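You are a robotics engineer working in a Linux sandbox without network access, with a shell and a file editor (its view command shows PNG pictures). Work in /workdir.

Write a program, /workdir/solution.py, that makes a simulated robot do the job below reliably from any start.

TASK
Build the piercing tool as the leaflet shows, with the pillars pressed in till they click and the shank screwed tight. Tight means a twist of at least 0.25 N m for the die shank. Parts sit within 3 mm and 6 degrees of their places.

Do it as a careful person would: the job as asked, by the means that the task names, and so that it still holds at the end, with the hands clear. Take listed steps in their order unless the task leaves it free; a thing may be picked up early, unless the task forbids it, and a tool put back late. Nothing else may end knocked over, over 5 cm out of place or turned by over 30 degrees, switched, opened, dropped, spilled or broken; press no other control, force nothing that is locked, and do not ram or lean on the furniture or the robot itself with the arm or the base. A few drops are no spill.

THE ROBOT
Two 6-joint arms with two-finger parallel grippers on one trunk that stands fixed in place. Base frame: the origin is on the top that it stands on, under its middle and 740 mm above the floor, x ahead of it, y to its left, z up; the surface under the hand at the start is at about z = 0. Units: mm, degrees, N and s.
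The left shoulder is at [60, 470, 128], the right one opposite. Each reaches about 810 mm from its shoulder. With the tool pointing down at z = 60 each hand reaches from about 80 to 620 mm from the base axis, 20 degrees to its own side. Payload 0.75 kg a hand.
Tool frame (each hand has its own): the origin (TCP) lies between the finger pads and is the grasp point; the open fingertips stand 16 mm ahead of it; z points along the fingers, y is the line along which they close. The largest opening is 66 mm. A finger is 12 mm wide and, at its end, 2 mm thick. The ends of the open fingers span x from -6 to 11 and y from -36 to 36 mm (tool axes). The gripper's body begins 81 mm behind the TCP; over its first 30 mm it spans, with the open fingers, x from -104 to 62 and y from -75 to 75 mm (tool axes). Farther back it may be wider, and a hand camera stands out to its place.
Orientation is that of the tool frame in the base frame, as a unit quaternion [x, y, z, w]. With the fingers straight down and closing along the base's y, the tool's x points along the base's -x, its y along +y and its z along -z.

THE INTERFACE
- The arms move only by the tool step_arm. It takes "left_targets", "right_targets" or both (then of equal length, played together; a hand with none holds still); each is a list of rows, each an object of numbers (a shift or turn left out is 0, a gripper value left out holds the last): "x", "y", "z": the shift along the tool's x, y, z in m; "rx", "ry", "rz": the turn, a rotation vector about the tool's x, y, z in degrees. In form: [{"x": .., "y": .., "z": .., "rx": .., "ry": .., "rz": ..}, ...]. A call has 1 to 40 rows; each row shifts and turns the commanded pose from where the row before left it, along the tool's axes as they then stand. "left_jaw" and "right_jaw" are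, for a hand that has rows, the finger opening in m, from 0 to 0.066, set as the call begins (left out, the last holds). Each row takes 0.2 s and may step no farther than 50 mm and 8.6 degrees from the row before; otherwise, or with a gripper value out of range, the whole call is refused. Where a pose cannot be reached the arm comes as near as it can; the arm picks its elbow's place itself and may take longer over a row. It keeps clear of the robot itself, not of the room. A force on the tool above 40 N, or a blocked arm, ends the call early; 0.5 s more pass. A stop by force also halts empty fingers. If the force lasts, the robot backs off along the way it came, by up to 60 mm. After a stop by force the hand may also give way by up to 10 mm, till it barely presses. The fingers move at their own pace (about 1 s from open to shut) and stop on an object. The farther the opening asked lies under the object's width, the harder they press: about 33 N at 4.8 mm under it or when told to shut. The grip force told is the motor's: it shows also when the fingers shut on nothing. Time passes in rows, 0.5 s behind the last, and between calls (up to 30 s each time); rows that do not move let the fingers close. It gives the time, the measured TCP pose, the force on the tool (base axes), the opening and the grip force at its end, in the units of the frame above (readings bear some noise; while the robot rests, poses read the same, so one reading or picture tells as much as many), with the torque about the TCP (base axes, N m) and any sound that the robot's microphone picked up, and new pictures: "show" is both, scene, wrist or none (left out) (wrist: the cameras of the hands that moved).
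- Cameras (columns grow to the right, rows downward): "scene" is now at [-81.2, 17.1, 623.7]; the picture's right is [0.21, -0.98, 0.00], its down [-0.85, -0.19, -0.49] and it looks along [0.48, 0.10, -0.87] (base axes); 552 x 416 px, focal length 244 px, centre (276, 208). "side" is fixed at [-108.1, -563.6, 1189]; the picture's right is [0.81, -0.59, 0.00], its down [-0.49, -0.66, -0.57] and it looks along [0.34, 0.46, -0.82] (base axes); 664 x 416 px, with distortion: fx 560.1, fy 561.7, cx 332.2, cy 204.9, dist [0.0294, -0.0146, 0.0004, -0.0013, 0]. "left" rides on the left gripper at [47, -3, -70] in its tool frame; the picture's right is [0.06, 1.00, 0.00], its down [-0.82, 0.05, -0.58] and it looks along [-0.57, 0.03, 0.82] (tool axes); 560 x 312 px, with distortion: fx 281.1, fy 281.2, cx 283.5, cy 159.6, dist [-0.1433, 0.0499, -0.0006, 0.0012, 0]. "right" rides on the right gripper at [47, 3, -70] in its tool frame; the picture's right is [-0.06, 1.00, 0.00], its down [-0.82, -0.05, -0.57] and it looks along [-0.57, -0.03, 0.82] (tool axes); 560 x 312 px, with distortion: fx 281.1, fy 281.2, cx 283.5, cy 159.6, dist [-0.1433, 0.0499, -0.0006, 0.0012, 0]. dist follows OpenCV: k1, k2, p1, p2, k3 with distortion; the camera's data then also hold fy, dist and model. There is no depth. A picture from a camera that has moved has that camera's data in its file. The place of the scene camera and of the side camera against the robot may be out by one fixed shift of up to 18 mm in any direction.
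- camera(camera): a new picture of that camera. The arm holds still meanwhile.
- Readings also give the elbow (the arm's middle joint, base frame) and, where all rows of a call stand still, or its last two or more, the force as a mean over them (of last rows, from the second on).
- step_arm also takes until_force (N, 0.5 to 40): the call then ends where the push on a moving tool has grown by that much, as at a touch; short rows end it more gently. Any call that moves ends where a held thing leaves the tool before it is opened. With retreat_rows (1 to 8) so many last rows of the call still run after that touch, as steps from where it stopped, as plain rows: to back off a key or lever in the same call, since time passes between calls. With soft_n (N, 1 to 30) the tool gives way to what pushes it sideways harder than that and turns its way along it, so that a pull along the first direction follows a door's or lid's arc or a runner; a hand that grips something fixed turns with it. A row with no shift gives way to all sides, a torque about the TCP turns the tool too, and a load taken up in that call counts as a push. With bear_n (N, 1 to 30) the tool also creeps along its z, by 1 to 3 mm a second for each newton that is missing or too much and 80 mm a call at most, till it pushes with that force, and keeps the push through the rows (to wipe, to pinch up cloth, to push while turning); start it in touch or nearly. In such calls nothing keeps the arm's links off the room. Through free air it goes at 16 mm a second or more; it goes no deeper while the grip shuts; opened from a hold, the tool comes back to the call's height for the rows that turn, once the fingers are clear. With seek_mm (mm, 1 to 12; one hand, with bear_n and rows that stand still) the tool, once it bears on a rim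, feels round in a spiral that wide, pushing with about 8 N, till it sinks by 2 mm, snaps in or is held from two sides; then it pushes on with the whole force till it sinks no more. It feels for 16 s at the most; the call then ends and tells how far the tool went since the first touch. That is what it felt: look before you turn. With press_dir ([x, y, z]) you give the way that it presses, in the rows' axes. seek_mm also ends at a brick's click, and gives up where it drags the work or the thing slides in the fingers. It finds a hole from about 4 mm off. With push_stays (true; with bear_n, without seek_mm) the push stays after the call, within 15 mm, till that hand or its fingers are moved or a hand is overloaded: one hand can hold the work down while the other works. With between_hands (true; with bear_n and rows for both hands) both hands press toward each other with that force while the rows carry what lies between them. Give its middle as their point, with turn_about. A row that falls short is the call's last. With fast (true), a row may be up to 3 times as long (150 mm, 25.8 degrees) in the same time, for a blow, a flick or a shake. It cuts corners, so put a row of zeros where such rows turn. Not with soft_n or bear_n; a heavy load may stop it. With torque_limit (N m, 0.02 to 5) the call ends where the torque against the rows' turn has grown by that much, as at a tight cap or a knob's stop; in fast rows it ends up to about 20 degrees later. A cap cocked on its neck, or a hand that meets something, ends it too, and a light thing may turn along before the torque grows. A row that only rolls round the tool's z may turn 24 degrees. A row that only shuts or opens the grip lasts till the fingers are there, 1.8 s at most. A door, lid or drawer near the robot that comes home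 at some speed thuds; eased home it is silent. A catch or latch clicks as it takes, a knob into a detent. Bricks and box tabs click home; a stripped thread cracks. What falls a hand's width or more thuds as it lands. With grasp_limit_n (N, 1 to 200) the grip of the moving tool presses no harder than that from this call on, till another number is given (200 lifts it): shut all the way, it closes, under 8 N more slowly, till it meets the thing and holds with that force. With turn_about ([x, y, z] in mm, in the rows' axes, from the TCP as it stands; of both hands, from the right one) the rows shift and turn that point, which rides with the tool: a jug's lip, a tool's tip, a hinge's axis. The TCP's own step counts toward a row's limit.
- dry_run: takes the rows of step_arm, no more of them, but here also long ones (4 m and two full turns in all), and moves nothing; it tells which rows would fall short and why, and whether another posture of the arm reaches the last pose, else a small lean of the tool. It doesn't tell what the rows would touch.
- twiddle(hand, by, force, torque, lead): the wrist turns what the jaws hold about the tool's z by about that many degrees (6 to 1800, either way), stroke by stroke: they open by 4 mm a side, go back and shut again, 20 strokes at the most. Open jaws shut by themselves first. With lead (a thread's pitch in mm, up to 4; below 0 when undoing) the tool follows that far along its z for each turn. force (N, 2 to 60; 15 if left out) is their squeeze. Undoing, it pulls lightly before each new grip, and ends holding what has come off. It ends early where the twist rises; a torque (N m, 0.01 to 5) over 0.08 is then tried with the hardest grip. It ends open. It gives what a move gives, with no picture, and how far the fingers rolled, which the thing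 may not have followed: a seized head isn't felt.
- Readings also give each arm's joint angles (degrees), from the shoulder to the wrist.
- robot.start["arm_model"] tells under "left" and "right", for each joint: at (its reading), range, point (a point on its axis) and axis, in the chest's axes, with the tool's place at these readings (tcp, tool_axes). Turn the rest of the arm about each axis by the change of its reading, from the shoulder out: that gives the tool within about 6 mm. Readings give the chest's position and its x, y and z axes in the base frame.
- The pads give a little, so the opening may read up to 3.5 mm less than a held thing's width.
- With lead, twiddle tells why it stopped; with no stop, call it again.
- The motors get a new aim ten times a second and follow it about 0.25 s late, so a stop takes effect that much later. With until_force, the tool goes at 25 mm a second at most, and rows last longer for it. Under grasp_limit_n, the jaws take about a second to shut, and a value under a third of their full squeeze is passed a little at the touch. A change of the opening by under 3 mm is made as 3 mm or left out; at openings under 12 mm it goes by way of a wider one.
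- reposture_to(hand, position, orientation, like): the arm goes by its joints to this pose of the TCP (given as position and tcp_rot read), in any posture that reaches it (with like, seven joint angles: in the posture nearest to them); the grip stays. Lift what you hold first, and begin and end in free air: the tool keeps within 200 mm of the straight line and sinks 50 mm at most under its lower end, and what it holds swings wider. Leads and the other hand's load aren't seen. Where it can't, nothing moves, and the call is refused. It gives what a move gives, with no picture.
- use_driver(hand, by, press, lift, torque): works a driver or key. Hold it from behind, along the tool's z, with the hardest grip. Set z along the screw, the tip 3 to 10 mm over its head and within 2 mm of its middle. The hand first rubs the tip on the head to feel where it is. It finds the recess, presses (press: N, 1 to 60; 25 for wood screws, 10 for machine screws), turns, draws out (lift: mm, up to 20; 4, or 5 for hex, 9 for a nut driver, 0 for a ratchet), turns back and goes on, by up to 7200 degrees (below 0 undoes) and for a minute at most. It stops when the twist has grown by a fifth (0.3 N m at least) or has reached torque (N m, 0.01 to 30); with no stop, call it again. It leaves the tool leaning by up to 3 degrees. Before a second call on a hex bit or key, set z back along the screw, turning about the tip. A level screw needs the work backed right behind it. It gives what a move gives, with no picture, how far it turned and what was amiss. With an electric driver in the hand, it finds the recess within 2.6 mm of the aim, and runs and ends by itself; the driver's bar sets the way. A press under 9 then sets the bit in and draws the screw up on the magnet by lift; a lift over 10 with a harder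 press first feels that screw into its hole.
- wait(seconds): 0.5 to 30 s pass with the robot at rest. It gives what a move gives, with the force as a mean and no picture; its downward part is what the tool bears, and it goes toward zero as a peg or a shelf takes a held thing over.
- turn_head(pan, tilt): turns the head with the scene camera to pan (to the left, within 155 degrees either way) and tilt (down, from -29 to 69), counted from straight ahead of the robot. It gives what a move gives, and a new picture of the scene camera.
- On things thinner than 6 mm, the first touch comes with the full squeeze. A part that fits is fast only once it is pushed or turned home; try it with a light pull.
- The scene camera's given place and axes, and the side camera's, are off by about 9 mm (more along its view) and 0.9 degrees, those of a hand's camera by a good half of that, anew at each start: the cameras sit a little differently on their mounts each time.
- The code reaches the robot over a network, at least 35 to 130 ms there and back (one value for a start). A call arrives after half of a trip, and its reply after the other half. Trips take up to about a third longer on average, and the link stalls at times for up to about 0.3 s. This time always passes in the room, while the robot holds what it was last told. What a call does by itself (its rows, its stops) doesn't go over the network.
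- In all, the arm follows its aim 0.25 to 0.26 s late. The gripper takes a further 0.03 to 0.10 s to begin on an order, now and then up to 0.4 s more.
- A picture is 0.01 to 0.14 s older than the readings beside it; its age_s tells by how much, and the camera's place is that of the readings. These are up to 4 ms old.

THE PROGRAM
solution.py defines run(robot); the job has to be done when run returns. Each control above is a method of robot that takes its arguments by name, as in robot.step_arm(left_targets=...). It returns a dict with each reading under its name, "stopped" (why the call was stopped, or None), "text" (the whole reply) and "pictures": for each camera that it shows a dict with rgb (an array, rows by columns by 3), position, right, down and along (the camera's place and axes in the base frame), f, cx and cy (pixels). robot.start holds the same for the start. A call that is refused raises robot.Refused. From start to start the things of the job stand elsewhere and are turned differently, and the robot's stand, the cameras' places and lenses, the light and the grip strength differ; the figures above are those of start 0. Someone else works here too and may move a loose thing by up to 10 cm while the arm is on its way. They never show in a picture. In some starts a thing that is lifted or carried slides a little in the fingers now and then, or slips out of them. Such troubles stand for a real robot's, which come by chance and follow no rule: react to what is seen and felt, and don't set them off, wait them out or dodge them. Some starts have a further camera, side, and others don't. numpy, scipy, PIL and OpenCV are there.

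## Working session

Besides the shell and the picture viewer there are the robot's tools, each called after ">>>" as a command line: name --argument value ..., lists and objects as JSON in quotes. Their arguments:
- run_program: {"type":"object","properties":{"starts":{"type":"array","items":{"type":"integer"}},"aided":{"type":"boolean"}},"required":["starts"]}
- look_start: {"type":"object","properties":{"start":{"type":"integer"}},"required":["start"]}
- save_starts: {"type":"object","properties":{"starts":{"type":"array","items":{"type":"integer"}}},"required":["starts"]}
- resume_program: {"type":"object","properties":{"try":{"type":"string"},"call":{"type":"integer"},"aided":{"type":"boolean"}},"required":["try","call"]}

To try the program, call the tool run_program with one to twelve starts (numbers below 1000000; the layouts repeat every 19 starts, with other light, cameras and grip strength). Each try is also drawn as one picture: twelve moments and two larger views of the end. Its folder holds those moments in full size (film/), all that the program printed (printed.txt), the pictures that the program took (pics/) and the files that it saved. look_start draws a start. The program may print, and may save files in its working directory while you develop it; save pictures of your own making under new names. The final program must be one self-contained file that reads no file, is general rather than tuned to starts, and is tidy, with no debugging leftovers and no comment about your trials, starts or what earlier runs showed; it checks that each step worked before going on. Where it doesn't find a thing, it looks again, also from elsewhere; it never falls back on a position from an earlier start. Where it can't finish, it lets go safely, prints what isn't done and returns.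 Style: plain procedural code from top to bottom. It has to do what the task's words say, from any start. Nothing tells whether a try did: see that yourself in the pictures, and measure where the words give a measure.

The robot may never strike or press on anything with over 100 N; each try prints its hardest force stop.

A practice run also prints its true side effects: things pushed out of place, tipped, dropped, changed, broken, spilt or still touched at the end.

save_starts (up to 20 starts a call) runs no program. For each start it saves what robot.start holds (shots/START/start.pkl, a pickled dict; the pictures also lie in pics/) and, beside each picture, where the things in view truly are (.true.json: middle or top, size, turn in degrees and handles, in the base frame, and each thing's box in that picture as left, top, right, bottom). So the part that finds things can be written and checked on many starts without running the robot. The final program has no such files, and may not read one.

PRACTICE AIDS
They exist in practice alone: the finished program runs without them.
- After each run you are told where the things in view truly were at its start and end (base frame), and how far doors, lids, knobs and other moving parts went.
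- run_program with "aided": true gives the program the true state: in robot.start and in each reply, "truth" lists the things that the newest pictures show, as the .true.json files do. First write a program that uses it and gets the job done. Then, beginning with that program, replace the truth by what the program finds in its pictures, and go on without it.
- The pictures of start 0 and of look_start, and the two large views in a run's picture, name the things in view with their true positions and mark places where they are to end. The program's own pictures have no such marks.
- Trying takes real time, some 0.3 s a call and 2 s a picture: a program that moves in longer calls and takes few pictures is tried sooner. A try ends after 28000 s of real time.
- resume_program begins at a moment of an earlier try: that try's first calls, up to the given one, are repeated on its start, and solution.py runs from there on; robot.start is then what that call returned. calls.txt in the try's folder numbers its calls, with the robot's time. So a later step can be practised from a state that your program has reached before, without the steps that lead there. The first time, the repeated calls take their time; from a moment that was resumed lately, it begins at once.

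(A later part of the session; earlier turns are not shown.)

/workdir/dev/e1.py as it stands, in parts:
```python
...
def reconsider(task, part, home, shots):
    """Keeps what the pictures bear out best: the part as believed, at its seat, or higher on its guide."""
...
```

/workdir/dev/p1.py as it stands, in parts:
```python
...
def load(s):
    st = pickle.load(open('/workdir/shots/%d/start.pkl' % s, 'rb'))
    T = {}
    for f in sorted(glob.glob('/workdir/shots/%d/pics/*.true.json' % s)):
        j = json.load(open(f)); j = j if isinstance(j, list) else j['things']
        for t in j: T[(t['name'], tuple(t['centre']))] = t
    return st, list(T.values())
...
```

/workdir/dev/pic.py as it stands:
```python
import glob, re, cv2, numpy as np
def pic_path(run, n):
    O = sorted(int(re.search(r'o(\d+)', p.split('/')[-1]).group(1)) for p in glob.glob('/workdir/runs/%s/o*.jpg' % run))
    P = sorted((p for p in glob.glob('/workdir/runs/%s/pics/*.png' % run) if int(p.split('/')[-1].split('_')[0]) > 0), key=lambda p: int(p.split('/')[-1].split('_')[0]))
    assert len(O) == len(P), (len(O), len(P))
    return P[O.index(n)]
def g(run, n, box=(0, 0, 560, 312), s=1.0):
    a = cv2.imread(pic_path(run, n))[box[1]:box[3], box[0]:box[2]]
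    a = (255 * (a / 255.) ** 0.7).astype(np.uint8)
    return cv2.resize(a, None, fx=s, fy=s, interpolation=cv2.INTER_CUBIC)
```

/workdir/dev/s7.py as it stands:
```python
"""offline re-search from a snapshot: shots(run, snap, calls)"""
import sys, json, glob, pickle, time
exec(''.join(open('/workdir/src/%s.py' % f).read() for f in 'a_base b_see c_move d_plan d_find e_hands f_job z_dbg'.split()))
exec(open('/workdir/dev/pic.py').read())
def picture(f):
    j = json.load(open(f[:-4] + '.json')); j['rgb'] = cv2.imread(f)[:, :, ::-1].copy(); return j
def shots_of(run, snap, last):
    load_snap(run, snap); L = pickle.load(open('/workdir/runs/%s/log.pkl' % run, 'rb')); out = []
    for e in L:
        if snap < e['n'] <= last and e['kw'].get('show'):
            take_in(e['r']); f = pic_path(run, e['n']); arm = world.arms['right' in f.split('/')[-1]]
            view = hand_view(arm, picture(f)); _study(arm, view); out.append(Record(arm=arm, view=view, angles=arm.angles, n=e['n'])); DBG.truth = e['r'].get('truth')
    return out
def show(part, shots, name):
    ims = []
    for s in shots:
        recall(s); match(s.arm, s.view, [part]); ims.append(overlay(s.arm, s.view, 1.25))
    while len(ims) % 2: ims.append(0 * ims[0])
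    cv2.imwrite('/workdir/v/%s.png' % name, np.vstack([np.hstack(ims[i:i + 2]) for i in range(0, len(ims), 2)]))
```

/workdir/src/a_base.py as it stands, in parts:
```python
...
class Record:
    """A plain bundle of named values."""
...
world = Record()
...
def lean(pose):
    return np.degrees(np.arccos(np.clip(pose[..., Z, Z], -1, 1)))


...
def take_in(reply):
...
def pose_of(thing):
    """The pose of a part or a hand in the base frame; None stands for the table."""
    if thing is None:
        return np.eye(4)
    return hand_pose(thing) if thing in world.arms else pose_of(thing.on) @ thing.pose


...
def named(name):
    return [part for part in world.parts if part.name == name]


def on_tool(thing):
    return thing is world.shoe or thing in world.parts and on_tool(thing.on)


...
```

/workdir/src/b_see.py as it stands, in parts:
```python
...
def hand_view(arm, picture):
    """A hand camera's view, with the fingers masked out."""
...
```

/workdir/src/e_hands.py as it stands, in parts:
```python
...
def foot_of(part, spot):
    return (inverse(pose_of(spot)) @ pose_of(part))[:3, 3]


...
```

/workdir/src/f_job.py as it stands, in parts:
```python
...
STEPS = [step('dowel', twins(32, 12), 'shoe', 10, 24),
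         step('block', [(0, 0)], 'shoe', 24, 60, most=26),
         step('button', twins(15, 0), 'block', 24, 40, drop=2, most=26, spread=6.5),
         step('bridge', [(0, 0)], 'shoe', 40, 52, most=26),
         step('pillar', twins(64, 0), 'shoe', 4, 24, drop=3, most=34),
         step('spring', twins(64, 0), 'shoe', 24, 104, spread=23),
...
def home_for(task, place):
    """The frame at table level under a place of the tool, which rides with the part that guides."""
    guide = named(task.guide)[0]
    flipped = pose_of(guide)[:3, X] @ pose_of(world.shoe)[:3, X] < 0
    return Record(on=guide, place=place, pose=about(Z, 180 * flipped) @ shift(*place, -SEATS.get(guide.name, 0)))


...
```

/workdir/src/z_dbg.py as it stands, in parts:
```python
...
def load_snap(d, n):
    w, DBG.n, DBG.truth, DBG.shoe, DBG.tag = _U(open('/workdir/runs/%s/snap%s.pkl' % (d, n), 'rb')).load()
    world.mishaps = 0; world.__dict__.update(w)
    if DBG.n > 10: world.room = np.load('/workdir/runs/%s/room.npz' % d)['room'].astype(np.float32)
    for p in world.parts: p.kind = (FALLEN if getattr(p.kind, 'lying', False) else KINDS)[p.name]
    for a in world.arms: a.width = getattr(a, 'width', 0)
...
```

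```bash
cd /workdir && cat > dev/s21.py <<'E'
exec(open('/workdir/dev/s7.py').read())
import os; os.chdir('/tmp')
T = {t.name: t for t in STEPS}
def log(*a): print(*a)
# 115: state at 119 (wrong belief), pictures 108..117
load_snap('025_start115', 119)
L = pickle.load(open('/workdir/runs/025_start115/log.pkl', 'rb')); shots=[]
for e in L:
    if 107 < e['n'] <= 117 and e['kw'].get('show'):
        take_in(e['r']); f = pic_path('025_start115', e['n']); arm = world.arms['right' in f.split('/')[-1]]
        shots.append(Record(arm=arm, view=hand_view(arm, picture(f)), angles=arm.angles, n=e['n']))
part=[p for p in named('dowel') if on_tool(p)][0]
home=home_for(T['dowel'], (-32,-12)); print(foot_of(part,home), lean(pose_of(part)))
t=time.time(); reconsider(T['dowel'], part, home, shots); print(foot_of(part,home), lean(pose_of(part)), time.time()-t)
E
python dev/s21.py
```

```text
[-0.43 -0.17  9.12] 9.359232801644126
  guess None (0.3892736846366815, True) [-0.33 -0.15  8.62] 8.849609610737561
  guess (0, 0.6, 0.8) (0.7810762627024046, True) [ 0.02  0.   10.24] 0.24446884190735005
  guess (3.5, 3.5, 2) (0.7723686285421882, True) [ 0.02  0.03 10.32] 0.23423415552593757
  guess (10.5, 3.5, 2) (0.7710772944168306, True) [ 0.02  0.01 10.37] 0.18202019492357638
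[ 0.02  0.   10.24] 0.24446884190735005 1.3462321758270264
```

>>> run_program --starts '[119,120,121,122,123,124,125,126,127,128,129,130]' --aided true

```text
start 119: the program ran to its end; ended at 1307 s after 536 calls; force stops 0; side effects: none; picture: runs/026_start119/film.png
truly, at the start (base frame, mm): die shoe middle [356.0, 1.0, 12.0], turned -92.0 degrees; die block middle [278.0, 179.0, 8.0], turned -143.0 degrees; stripper bridge middle [475.0, 195.0, 9.0], turned -108.0 degrees; punch plate middle [179.0, -75.0, 17.0], turned 25.0 degrees; dowel pin middle [396.0, -165.0, 31.0], turned -96.0 degrees; die button middle [461.0, -31.0, 11.0], turned -6.0 degrees; die spring middle [159.0, 312.0, 20.0], turned -113.0 degrees; pillar bush middle [331.0, -275.0, 12.0], turned 115.0 degrees; piercing punch middle [174.0, 44.0, 19.0], turned 166.0 degrees; dowel pin middle [392.0, -210.0, 31.0], turned -96.0 degrees; die button middle [454.0, 73.0, 11.0], turned -3.0 degrees; die spring middle [244.0, 271.0, 20.0], turned -110.0 degrees; pillar bush middle [519.0, -238.0, 12.0], turned 167.0 degrees; piercing punch middle [409.0, -280.0, 19.0], turned -122.0 degrees; die shank middle [409.0, 292.0, 21.0], turned -106.0 degrees; guide pillar middle [444.0, -169.0, 56.0], turned -96.0 degrees
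truly, at the end (base frame, mm): die shoe middle [356.0, 1.0, 12.0], turned -92.0 degrees; die block middle [355.0, 0.0, 32.0], turned -92.0 degrees; stripper bridge middle [354.0, 0.0, 49.0], turned -92.0 degrees; punch plate middle [179.0, -75.0, 17.0], turned 25.0 degrees; dowel pin middle [366.0, -32.0, 35.0], turned -59.0 degrees; die spring middle [159.0, 312.0, 20.0], turned -113.0 degrees; pillar bush middle [331.0, -275.0, 12.0], turned 115.0 degrees; piercing punch middle [174.0, 44.0, 19.0], turned 166.0 degrees; dowel pin middle [344.0, 33.0, 35.0], turned -35.0 degrees; die spring middle [244.0, 271.0, 20.0], turned -110.0 degrees; pillar bush middle [519.0, -238.0, 12.0], turned 167.0 degrees; piercing punch middle [409.0, -280.0, 19.0], turned -122.0 degrees; die shank middle [409.0, 292.0, 21.0], turned -106.0 degrees; guide pillar middle [353.0, -63.0, 54.0], turned -77.0 degrees; guide pillar middle [326.0, 54.0, 33.0], turned -47.0 degrees; lamination pack middle [398.0, -425.0, 46.0], turned -90.0 degrees
Stopped because no hand can take the pillar where it lies. Not fitted: pillar, spring, bush, plate, punch, shank.

start 120: the program ran to its end; ended at 2793 s after 1162 calls; force stops 0; side effects: none; picture: runs/026_start120/film.png
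truly, at the start (base frame, mm): die shoe middle [198.0, 207.0, 12.0], turned -26.0 degrees; die block middle [438.0, 435.0, 8.0], turned -119.0 degrees; stripper bridge middle [367.0, 257.0, 9.0], turned 86.0 degrees; punch plate middle [120.0, -102.0, 17.0], turned 110.0 degrees; dowel pin middle [345.0, -145.0, 31.0], turned -77.0 degrees; die button middle [419.0, 95.0, 11.0], turned 38.0 degrees; die spring middle [355.0, 139.0, 20.0], turned -73.0 degrees; pillar bush middle [200.0, -275.0, 12.0], turned 40.0 degrees; piercing punch middle [454.0, -32.0, 19.0], turned -119.0 degrees; dowel pin middle [355.0, -190.0, 31.0], turned -77.0 degrees; die button middle [377.0, 345.0, 11.0], turned 127.0 degrees; die spring middle [245.0, 348.0, 20.0], turned 171.0 degrees; pillar bush middle [387.0, -23.0, 12.0], turned -109.0 degrees; piercing punch middle [292.0, 1.0, 19.0], turned 80.0 degrees; die shank middle [357.0, 49.0, 21.0], turned -53.0 degrees; guide pillar middle [392.0, -134.0, 56.0], turned -77.0 degrees
truly, at the end (base frame, mm): die shoe middle [198.0, 206.0, 12.0], turned -26.0 degrees; die block middle [198.0, 206.0, 32.0], turned 155.0 degrees; stripper bridge middle [198.0, 206.0, 49.0], turned 154.0 degrees; punch plate middle [198.0, 206.0, 86.0], turned 154.0 degrees; dowel pin middle [164.0, 209.0, 35.0], turned -59.0 degrees; die button middle [184.0, 212.0, 35.0], turned 79.0 degrees; die spring middle [255.0, 178.0, 44.0], turned -69.0 degrees; pillar bush middle [141.0, 235.0, 76.0], turned 60.0 degrees; dowel pin middle [232.0, 203.0, 35.0], turned -59.0 degrees; die button middle [211.0, 200.0, 35.0], turned -177.0 degrees; die spring middle [141.0, 234.0, 44.0], turned 161.0 degrees; pillar bush middle [256.0, 178.0, 76.0], turned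 -120.0 degrees; piercing punch middle [184.0, 213.0, 70.0], turned 101.0 degrees; die shank middle [198.0, 206.0, 110.0], turned -53.0 degrees; guide pillar middle [140.0, 234.0, 54.0], turned 110.0 degrees; guide pillar middle [256.0, 178.0, 54.0], turned 38.0 degrees

start 121: the program ran to its end; ended at 1919 s after 892 calls; force stops 0; side effects: none; picture: runs/026_start121/film.png
truly, at the start (base frame, mm): die shoe middle [381.0, 56.0, 12.0], turned -78.0 degrees; die block middle [345.0, 390.0, 8.0], turned 86.0 degrees; stripper bridge middle [161.0, 140.0, 9.0], turned -154.0 degrees; punch plate middle [153.0, 20.0, 17.0], turned 30.0 degrees; dowel pin middle [427.0, -146.0, 31.0], turned -92.0 degrees; die button middle [218.0, -175.0, 11.0], turned -83.0 degrees; die spring middle [416.0, 223.0, 20.0], turned -110.0 degrees; pillar bush middle [295.0, -233.0, 12.0], turned -164.0 degrees; piercing punch middle [356.0, -78.0, 19.0], turned 165.0 degrees; dowel pin middle [426.0, -192.0, 31.0], turned -92.0 degrees; die button middle [473.0, -262.0, 11.0], turned 80.0 degrees; die spring middle [474.0, 417.0, 20.0], turned 39.0 degrees; pillar bush middle [272.0, -121.0, 12.0], turned -22.0 degrees; piercing punch middle [403.0, -329.0, 19.0], turned -28.0 degrees; die shank middle [188.0, 341.0, 21.0], turned -147.0 degrees; guide pillar middle [475.0, -147.0, 56.0], turned -92.0 degrees
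truly, at the end (base frame, mm): die shoe middle [381.0, 56.0, 12.0], turned -78.0 degrees; die block middle [380.0, 56.0, 32.0], turned 102.0 degrees; stripper bridge middle [381.0, 56.0, 49.0], turned -78.0 degrees; punch plate middle [381.0, 57.0, 86.0], turned 101.0 degrees; dowel pin middle [399.0, 27.0, 35.0], turned -111.0 degrees; die button middle [384.0, 41.0, 35.0], turned -24.0 degrees; die spring middle [367.0, 119.0, 44.0], turned -157.0 degrees; pillar bush middle [394.0, -7.0, 76.0], turned -161.0 degrees; piercing punch middle [378.0, 72.0, 70.0], turned 157.0 degrees; die spring middle [395.0, -7.0, 44.0], turned -10.0 degrees; pillar bush middle [368.0, 119.0, 76.0], turned -7.0 degrees; die shank middle [381.0, 57.0, 110.0], turned -173.0 degrees; guide pillar middle [367.0, 119.0, 54.0], turned -49.0 degrees; guide pillar middle [395.0, -6.0, 54.0], turned -63.0 degrees; lamination pack middle [394.0, -425.0, 46.0], turned -90.0 degrees; lamination pack middle [438.0, -425.0, 46.0], turned -90.0 degrees

start 122: the program ran to its end; ended at 1836 s after 819 calls; force stops 0; side effects: none; picture: runs/026_start122/film.png
truly, at the start (base frame, mm): die shoe middle [349.0, 107.0, 12.0], turned -83.0 degrees; die block middle [323.0, 345.0, 8.0], turned -8.0 degrees; stripper bridge middle [159.0, 305.0, 9.0], turned -133.0 degrees; punch plate middle [239.0, -55.0, 17.0], turned 11.0 degrees; dowel pin middle [425.0, -57.0, 31.0], turned -88.0 degrees; die button middle [391.0, 491.0, 11.0], turned -150.0 degrees; die spring middle [413.0, 357.0, 20.0], turned -76.0 degrees; pillar bush middle [453.0, 162.0, 12.0], turned -79.0 degrees; piercing punch middle [512.0, 96.0, 19.0], turned -99.0 degrees; dowel pin middle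 [427.0, -103.0, 31.0], turned -88.0 degrees; die button middle [176.0, 199.0, 11.0], turned 122.0 degrees; die spring middle [264.0, 443.0, 20.0], turned -115.0 degrees; pillar bush middle [302.0, -196.0, 12.0], turned -123.0 degrees; piercing punch middle [391.0, -164.0, 19.0], turned -47.0 degrees; die shank middle [443.0, 285.0, 21.0], turned -91.0 degrees; guide pillar middle [473.0, -55.0, 56.0], turned -88.0 degrees
truly, at the end (base frame, mm): die shoe middle [349.0, 107.0, 12.0], turned -83.0 degrees; die block middle [349.0, 108.0, 32.0], turned -83.0 degrees; stripper bridge middle [349.0, 108.0, 49.0], turned -84.0 degrees; punch plate middle [348.0, 108.0, 86.0], turned -83.0 degrees; dowel pin middle [333.0, 138.0, 35.0], turned -49.0 degrees; die button middle [347.0, 122.0, 35.0], turned 143.0 degrees; die spring middle [341.0, 171.0, 44.0], turned -129.0 degrees; pillar bush middle [341.0, 171.0, 76.0], turned -73.0 degrees; piercing punch middle [347.0, 123.0, 70.0], turned -117.0 degrees; dowel pin middle [365.0, 77.0, 35.0], turned -50.0 degrees; die button middle [351.0, 93.0, 35.0], turned 129.0 degrees; die spring middle [357.0, 44.0, 44.0], turned -174.0 degrees; pillar bush middle [356.0, 44.0, 76.0], turned -120.0 degrees; piercing punch middle [350.0, 92.0, 70.0], turned -31.0 degrees; die shank middle [348.0, 108.0, 110.0], turned -127.0 degrees; guide pillar middle [341.0, 171.0, 54.0], turned -68.0 degrees

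start 123: the program ran to its end; ended at 422 s after 191 calls; force stops 0; side effects: none; picture: runs/026_start123/film.png
truly, at the start (base frame, mm): die shoe middle [404.0, -15.0, 12.0], turned -176.0 degrees; die block middle [197.0, 392.0, 8.0], turned 37.0 degrees; stripper bridge middle [360.0, 162.0, 9.0], turned 17.0 degrees; punch plate middle [190.0, 139.0, 17.0], turned -128.0 degrees; dowel pin middle [434.0, -106.0, 31.0], turned -91.0 degrees; die button middle [341.0, -231.0, 11.0], turned 64.0 degrees; die spring middle [355.0, 396.0, 20.0], turned -169.0 degrees; pillar bush middle [369.0, 73.0, 12.0], turned -177.0 degrees; piercing punch middle [479.0, 94.0, 19.0], turned -40.0 degrees; dowel pin middle [433.0, -152.0, 31.0], turned -91.0 degrees; die button middle [239.0, -206.0, 11.0], turned 59.0 degrees; die spring middle [317.0, 338.0, 20.0], turned 11.0 degrees; pillar bush middle [460.0, -243.0, 12.0], turned -106.0 degrees; piercing punch middle [169.0, 13.0, 19.0], turned -137.0 degrees; die shank middle [175.0, 285.0, 21.0], turned 99.0 degrees; guide pillar middle [482.0, -107.0, 56.0], turned -91.0 degrees
truly, at the end (base frame, mm): die shoe middle [404.0, -15.0, 12.0], turned -176.0 degrees; die block middle [197.0, 392.0, 8.0], turned 37.0 degrees; stripper bridge middle [360.0, 162.0, 9.0], turned 17.0 degrees; punch plate middle [190.0, 139.0, 17.0], turned -128.0 degrees; dowel pin middle [435.0, -2.0, 35.0], turned -57.0 degrees; die button middle [341.0, -231.0, 11.0], turned 64.0 degrees; die spring middle [355.0, 396.0, 20.0], turned -169.0 degrees; pillar bush middle [369.0, 73.0, 12.0], turned -177.0 degrees; dowel pin middle [372.0, -29.0, 35.0], turned -56.0 degrees; die button middle [239.0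, -206.0, 11.0], turned 59.0 degrees; die spring middle [317.0, 338.0, 20.0], turned 11.0 degrees; pillar bush middle [460.0, -243.0, 12.0], turned -106.0 degrees; piercing punch middle [169.0, 13.0, 19.0], turned -137.0 degrees; die shank middle [175.0, 285.0, 21.0], turned 99.0 degrees; guide pillar middle [482.0, -107.0, 56.0], turned -91.0 degrees; guide pillar middle [481.0, -153.0, 56.0], turned -91.0 degrees
Stopped because it found no way there; nothing moved. Not fitted: block, button, bridge, pillar, spring, bush, plate, punch, shank.

start 124: the program ran to its end; ended at 1791 s after 771 calls; force stops 0; side effects: none; picture: runs/026_start124/film.png
truly, at the start (base frame, mm): die shoe middle [387.0, 62.0, 12.0], turned 64.0 degrees; die block middle [121.0, 8.0, 8.0], turned 99.0 degrees; stripper bridge middle [303.0, 219.0, 9.0], turned -166.0 degrees; punch plate middle [263.0, 80.0, 17.0], turned -90.0 degrees; dowel pin middle [422.0, -122.0, 31.0], turned -97.0 degrees; die button middle [220.0, 297.0, 11.0], turned 51.0 degrees; die spring middle [321.0, 411.0, 20.0], turned -25.0 degrees; pillar bush middle [561.0, -216.0, 12.0], turned -90.0 degrees; piercing punch middle [428.0, -69.0, 19.0], turned 96.0 degrees; dowel pin middle [417.0, -168.0, 31.0], turned -97.0 degrees; die button middle [193.0, -39.0, 11.0], turned 39.0 degrees; die spring middle [363.0, 309.0, 20.0], turned -145.0 degrees; pillar bush middle [279.0, -74.0, 12.0], turned -4.0 degrees; piercing punch middle [496.0, 69.0, 19.0], turned 100.0 degrees; die shank middle [176.0, 154.0, 21.0], turned 57.0 degrees; guide pillar middle [470.0, -128.0, 56.0], turned -97.0 degrees
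truly, at the end (base frame, mm): die shoe middle [387.0, 62.0, 12.0], turned 64.0 degrees; die block middle [387.0, 62.0, 32.0], turned 64.0 degrees; stripper bridge middle [387.0, 63.0, 49.0], turned 64.0 degrees; punch plate middle [387.0, 62.0, 86.0], turned -117.0 degrees; dowel pin middle [384.0, 28.0, 35.0], turned -82.0 degrees; die button middle [381.0, 48.0, 35.0], turned 42.0 degrees; die spring middle [416.0, 120.0, 44.0], turned -111.0 degrees; pillar bush middle [359.0, 5.0, 76.0], turned -71.0 degrees; piercing punch middle [380.0, 49.0, 70.0], turned 97.0 degrees; dowel pin middle [390.0, 96.0, 35.0], turned -59.0 degrees; die button middle [394.0, 75.0, 35.0], turned 26.0 degrees; die spring middle [359.0, 4.0, 44.0], turned 143.0 degrees; pillar bush middle [416.0, 120.0, 76.0], turned 29.0 degrees; piercing punch middle [394.0, 76.0, 70.0], turned 55.0 degrees; die shank middle [387.0, 62.0, 110.0], turned 40.0 degrees; guide pillar middle [415.0, 120.0, 54.0], turned -115.0 degrees

start 125: the program ran to its end; ended at 1889 s after 815 calls; force stops 0; side effects: none; picture: runs/026_start125/film.png
truly, at the start (base frame, mm): die shoe middle [335.0, 125.0, 12.0], turned -83.0 degrees; die block middle [326.0, 518.0, 8.0], turned -16.0 degrees; stripper bridge middle [381.0, 375.0, 9.0], turned -10.0 degrees; punch plate middle [138.0, 115.0, 17.0], turned -16.0 degrees; dowel pin middle [367.0, -39.0, 31.0], turned -96.0 degrees; die button middle [321.0, 440.0, 11.0], turned -63.0 degrees; die spring middle [122.0, 281.0, 20.0], turned -111.0 degrees; pillar bush middle [374.0, -204.0, 12.0], turned 170.0 degrees; piercing punch middle [419.0, 216.0, 19.0], turned -53.0 degrees; dowel pin middle [362.0, -85.0, 31.0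], turned -96.0 degrees; die button middle [79.0, -36.0, 11.0], turned -22.0 degrees; die spring middle [220.0, 265.0, 20.0], turned 50.0 degrees; pillar bush middle [191.0, -187.0, 12.0], turned 151.0 degrees; piercing punch middle [168.0, -32.0, 19.0], turned -66.0 degrees; die shank middle [369.0, 283.0, 21.0], turned -145.0 degrees; guide pillar middle [414.0, -44.0, 56.0], turned -96.0 degrees
truly, at the end (base frame, mm): die shoe middle [335.0, 125.0, 12.0], turned -83.0 degrees; die block middle [335.0, 125.0, 32.0], turned -84.0 degrees; stripper bridge middle [335.0, 125.0, 49.0], turned -84.0 degrees; punch plate middle [335.0, 124.0, 86.0], turned -84.0 degrees; dowel pin middle [319.0, 155.0, 35.0], turned -108.0 degrees; die button middle [333.0, 140.0, 35.0], turned -112.0 degrees; die spring middle [342.0, 61.0, 44.0], turned -106.0 degrees; pillar bush middle [342.0, 61.0, 76.0], turned 172.0 degrees; piercing punch middle [336.0, 110.0, 70.0], turned 73.0 degrees; dowel pin middle [350.0, 94.0, 35.0], turned -116.0 degrees; die button middle [336.0, 110.0, 35.0], turned 51.0 degrees; die spring middle [327.0, 188.0, 44.0], turned 38.0 degrees; pillar bush middle [328.0, 189.0, 76.0], turned -153.0 degrees; piercing punch middle [334.0, 140.0, 70.0], turned -75.0 degrees; die shank middle [335.0, 124.0, 110.0], turned -175.0 degrees; guide pillar middle [327.0, 189.0, 54.0], turned -113.0 degrees

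start 126: the program ran to its end; ended at 1712 s after 748 calls; force stops 0; side effects: none; picture: runs/026_start126/film.png
truly, at the start (base frame, mm): die shoe middle [355.0, 27.0, 12.0], turned 24.0 degrees; die block middle [267.0, 344.0, 8.0], turned -67.0 degrees; stripper bridge middle [415.0, 257.0, 9.0], turned -161.0 degrees; punch plate middle [158.0, -36.0, 17.0], turned -88.0 degrees; dowel pin middle [405.0, -108.0, 31.0], turned -79.0 degrees; die button middle [507.0, 62.0, 11.0], turned 48.0 degrees; die spring middle [388.0, 167.0, 20.0], turned 160.0 degrees; pillar bush middle [479.0, -234.0, 12.0], turned 7.0 degrees; piercing punch middle [508.0, -27.0, 19.0], turned -177.0 degrees; dowel pin middle [414.0, -153.0, 31.0], turned -79.0 degrees; die button middle [232.0, 169.0, 11.0], turned 107.0 degrees; die spring middle [449.0, 378.0, 20.0], turned 2.0 degrees; pillar bush middle [238.0, -88.0, 12.0], turned -156.0 degrees; piercing punch middle [406.0, -225.0, 19.0], turned -138.0 degrees; die shank middle [288.0, 195.0, 21.0], turned 5.0 degrees; guide pillar middle [452.0, -99.0, 56.0], turned -79.0 degrees
truly, at the end (base frame, mm): die shoe middle [355.0, 27.0, 12.0], turned 23.0 degrees; die block middle [354.0, 27.0, 32.0], turned 23.0 degrees; stripper bridge middle [354.0, 27.0, 49.0], turned -157.0 degrees; punch plate middle [354.0, 27.0, 86.0], turned 23.0 degrees; dowel pin middle [330.0, 3.0, 35.0], turned -9.0 degrees; die button middle [340.0, 21.0, 35.0], turned -5.0 degrees; die spring middle [414.0, 52.0, 44.0], turned -131.0 degrees; pillar bush middle [296.0, 2.0, 76.0], turned 3.0 degrees; piercing punch middle [368.0, 33.0, 70.0], turned -52.0 degrees; dowel pin middle [379.0, 51.0, 35.0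], turned -42.0 degrees; die spring middle [297.0, 1.0, 44.0], turned -119.0 degrees; pillar bush middle [414.0, 52.0, 76.0], turned -146.0 degrees; piercing punch middle [340.0, 22.0, 70.0], turned -147.0 degrees; die shank middle [354.0, 27.0, 110.0], turned 9.0 degrees; guide pillar middle [296.0, 1.0, 54.0], turned -124.0 degrees; guide pillar middle [414.0, 52.0, 54.0], turned -66.0 degrees

start 127: the program ran to its end; ended at 1988 s after 888 calls; force stops 0; side effects: none; picture: runs/026_start127/film.png
truly, at the start (base frame, mm): die shoe middle [409.0, 40.0, 12.0], turned 74.0 degrees; die block middle [204.0, 234.0, 8.0], turned 142.0 degrees; stripper bridge middle [340.0, 227.0, 9.0], turned -128.0 degrees; punch plate middle [145.0, 89.0, 17.0], turned -168.0 degrees; dowel pin middle [347.0, -136.0, 31.0], turned -89.0 degrees; die button middle [470.0, -196.0, 11.0], turned -2.0 degrees; die spring middle [318.0, 373.0, 20.0], turned 30.0 degrees; pillar bush middle [168.0, 7.0, 12.0], turned -74.0 degrees; piercing punch middle [464.0, -116.0, 19.0], turned -164.0 degrees; dowel pin middle [348.0, -182.0, 31.0], turned -89.0 degrees; die button middle [182.0, -100.0, 11.0], turned 140.0 degrees; die spring middle [448.0, 335.0, 20.0], turned 19.0 degrees; pillar bush middle [238.0, -27.0, 12.0], turned -178.0 degrees; piercing punch middle [191.0, -158.0, 19.0], turned 141.0 degrees; die shank middle [433.0, 245.0, 21.0], turned 3.0 degrees; guide pillar middle [395.0, -135.0, 56.0], turned -89.0 degrees
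truly, at the end (base frame, mm): die shoe middle [408.0, 41.0, 12.0], turned 74.0 degrees; die block middle [409.0, 41.0, 32.0], turned 75.0 degrees; stripper bridge middle [408.0, 41.0, 49.0], turned -106.0 degrees; punch plate middle [409.0, 41.0, 86.0], turned 73.0 degrees; dowel pin middle [411.0, 7.0, 35.0], turned -58.0 degrees; die button middle [412.0, 56.0, 35.0], turned 133.0 degrees; die spring middle [391.0, -21.0, 44.0], turned -31.0 degrees; pillar bush middle [426.0, 102.0, 76.0], turned -61.0 degrees; piercing punch middle [404.0, 27.0, 70.0], turned -155.0 degrees; dowel pin middle [405.0, 75.0, 35.0], turned -100.0 degrees; die button middle [405.0, 27.0, 35.0], turned -170.0 degrees; die spring middle [426.0, 102.0, 44.0], turned -56.0 degrees; pillar bush middle [391.0, -21.0, 76.0], turned 150.0 degrees; piercing punch middle [413.0, 56.0, 70.0], turned 108.0 degrees; die shank middle [409.0, 41.0, 110.0], turned -40.0 degrees; guide pillar middle [426.0, 102.0, 54.0], turned -74.0 degrees

start 128: the program ran to its end; ended at 1826 s after 834 calls; force stops 0; side effects: none; picture: runs/026_start128/film.png
truly, at the start (base frame, mm): die shoe middle [129.0, -179.0, 12.0], turned 108.0 degrees; die block middle [197.0, 234.0, 8.0], turned 97.0 degrees; stripper bridge middle [372.0, 243.0, 9.0], turned -118.0 degrees; punch plate middle [249.0, 112.0, 17.0], turned 0.0 degrees; dowel pin middle [401.0, -148.0, 31.0], turned -71.0 degrees; die button middle [468.0, -42.0, 11.0], turned 48.0 degrees; die spring middle [356.0, 31.0, 20.0], turned -66.0 degrees; pillar bush middle [233.0, -29.0, 12.0], turned 6.0 degrees; piercing punch middle [154.0, 17.0, 19.0], turned 95.0 degrees; dowel pin middle [416.0, -191.0,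 31.0], turned -71.0 degrees; die button middle [358.0, -74.0, 11.0], turned 116.0 degrees; die spring middle [282.0, 215.0, 20.0], turned -29.0 degrees; pillar bush middle [239.0, -254.0, 12.0], turned -32.0 degrees; piercing punch middle [287.0, -97.0, 19.0], turned 44.0 degrees; die shank middle [448.0, 53.0, 21.0], turned 71.0 degrees; guide pillar middle [446.0, -132.0, 56.0], turned -71.0 degrees
truly, at the end (base frame, mm): die shoe middle [129.0, -179.0, 12.0], turned 108.0 degrees; die block middle [129.0, -179.0, 32.0], turned 107.0 degrees; stripper bridge middle [130.0, -179.0, 49.0], turned -72.0 degrees; punch plate middle [129.0, -178.0, 86.0], turned -73.0 degrees; dowel pin middle [150.0, -206.0, 35.0], turned -39.0 degrees; die button middle [124.0, -165.0, 35.0], turned 154.0 degrees; die spring middle [149.0, -240.0, 44.0], turned -18.0 degrees; pillar bush middle [110.0, -118.0, 76.0], turned 7.0 degrees; piercing punch middle [125.0, -164.0, 70.0], turned 115.0 degrees; dowel pin middle [108.0, -152.0, 35.0], turned -25.0 degrees; die button middle [133.0, -194.0, 35.0], turned 166.0 degrees; die spring middle [110.0, -118.0, 44.0], turned -58.0 degrees; pillar bush middle [148.0, -240.0, 76.0], turned -14.0 degrees; piercing punch middle [133.0, -193.0, 70.0], turned 73.0 degrees; die shank middle [129.0, -178.0, 110.0], turned 85.0 degrees; guide pillar middle [110.0, -118.0, 54.0], turned -57.0 degrees

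start 129: the program ran to its end; ended at 1819 s after 827 calls; force stops 0; side effects: none; picture: runs/026_start129/film.png
truly, at the start (base frame, mm): die shoe middle [340.0, 13.0, 12.0], turned -89.0 degrees; die block middle [257.0, 230.0, 8.0], turned 68.0 degrees; stripper bridge middle [347.0, 217.0, 9.0], turned -86.0 degrees; punch plate middle [141.0, -18.0, 17.0], turned 55.0 degrees; dowel pin middle [375.0, -126.0, 31.0], turned -95.0 degrees; die button middle [411.0, 191.0, 11.0], turned -94.0 degrees; die spring middle [126.0, 226.0, 20.0], turned 131.0 degrees; pillar bush middle [196.0, -156.0, 12.0], turned 37.0 degrees; piercing punch middle [251.0, -105.0, 19.0], turned 30.0 degrees; dowel pin middle [371.0, -172.0, 31.0], turned -95.0 degrees; die button middle [479.0, -62.0, 11.0], turned -174.0 degrees; die spring middle [387.0, 340.0, 20.0], turned -71.0 degrees; pillar bush middle [464.0, 22.0, 12.0], turned -92.0 degrees; piercing punch middle [392.0, -276.0, 19.0], turned -139.0 degrees; die shank middle [147.0, 139.0, 21.0], turned -56.0 degrees; guide pillar middle [423.0, -130.0, 56.0], turned -95.0 degrees
truly, at the end (base frame, mm): die shoe middle [340.0, 13.0, 12.0], turned -89.0 degrees; die block middle [340.0, 12.0, 32.0], turned 90.0 degrees; stripper bridge middle [340.0, 13.0, 49.0], turned -90.0 degrees; punch plate middle [340.0, 13.0, 86.0], turned 90.0 degrees; dowel pin middle [352.0, -19.0, 35.0], turned -59.0 degrees; die button middle [339.0, 27.0, 35.0], turned -123.0 degrees; die spring middle [340.0, 76.0, 44.0], turned 131.0 degrees; pillar bush middle [341.0, -51.0, 76.0], turned 45.0 degrees; piercing punch middle [340.0, 28.0, 70.0], turned -2.0 degrees; dowel pin middle [328.0, 44.0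, 35.0], turned -69.0 degrees; die button middle [340.0, -3.0, 35.0], turned -116.0 degrees; die spring middle [342.0, -51.0, 44.0], turned -147.0 degrees; pillar bush middle [340.0, 77.0, 76.0], turned -93.0 degrees; piercing punch middle [339.0, -2.0, 70.0], turned -96.0 degrees; die shank middle [340.0, 13.0, 110.0], turned -36.0 degrees; guide pillar middle [341.0, -51.0, 54.0], turned -74.0 degrees

start 130: the program ran to its end; ended at 1779 s after 745 calls; force stops 0; side effects: none; picture: runs/026_start130/film.png
truly, at the start (base frame, mm): die shoe middle [323.0, 62.0, 12.0], turned -96.0 degrees; die block middle [215.0, 190.0, 8.0], turned -100.0 degrees; stripper bridge middle [285.0, 350.0, 9.0], turned 47.0 degrees; punch plate middle [162.0, 1.0, 17.0], turned 73.0 degrees; dowel pin middle [381.0, -137.0, 31.0], turned -90.0 degrees; die button middle [140.0, 124.0, 11.0], turned 179.0 degrees; die spring middle [424.0, 257.0, 20.0], turned 2.0 degrees; pillar bush middle [357.0, -270.0, 12.0], turned -98.0 degrees; piercing punch middle [274.0, -266.0, 19.0], turned -63.0 degrees; dowel pin middle [381.0, -183.0, 31.0], turned -90.0 degrees; die button middle [413.0, -33.0, 11.0], turned -109.0 degrees; die spring middle [162.0, 311.0, 20.0], turned 127.0 degrees; pillar bush middle [244.0, -144.0, 12.0], turned -126.0 degrees; piercing punch middle [203.0, -249.0, 19.0], turned 42.0 degrees; die shank middle [338.0, 237.0, 21.0], turned -147.0 degrees; guide pillar middle [429.0, -138.0, 56.0], turned -90.0 degrees
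truly, at the end (base frame, mm): die shoe middle [323.0, 62.0, 12.0], turned -96.0 degrees; die block middle [323.0, 62.0, 32.0], turned -96.0 degrees; stripper bridge middle [323.0, 62.0, 49.0], turned -95.0 degrees; punch plate middle [323.0, 63.0, 86.0], turned 83.0 degrees; dowel pin middle [314.0, 95.0, 35.0], turned -57.0 degrees; die button middle [324.0, 77.0, 35.0], turned -140.0 degrees; die spring middle [316.0, -2.0, 44.0], turned -48.0 degrees; pillar bush middle [316.0, -1.0, 76.0], turned -79.0 degrees; piercing punch middle [321.0, 47.0, 70.0], turned -39.0 degrees; die button middle [322.0, 47.0, 35.0], turned -39.0 degrees; die spring middle [330.0, 125.0, 44.0], turned 100.0 degrees; pillar bush middle [330.0, 126.0, 76.0], turned -102.0 degrees; piercing punch middle [325.0, 78.0, 70.0], turned 31.0 degrees; die shank middle [323.0, 63.0, 110.0], turned -173.0 degrees; guide pillar middle [316.0, -1.0, 54.0], turned -81.0 degrees; guide pillar middle [329.0, 126.0, 54.0], turned -111.0 degrees
```

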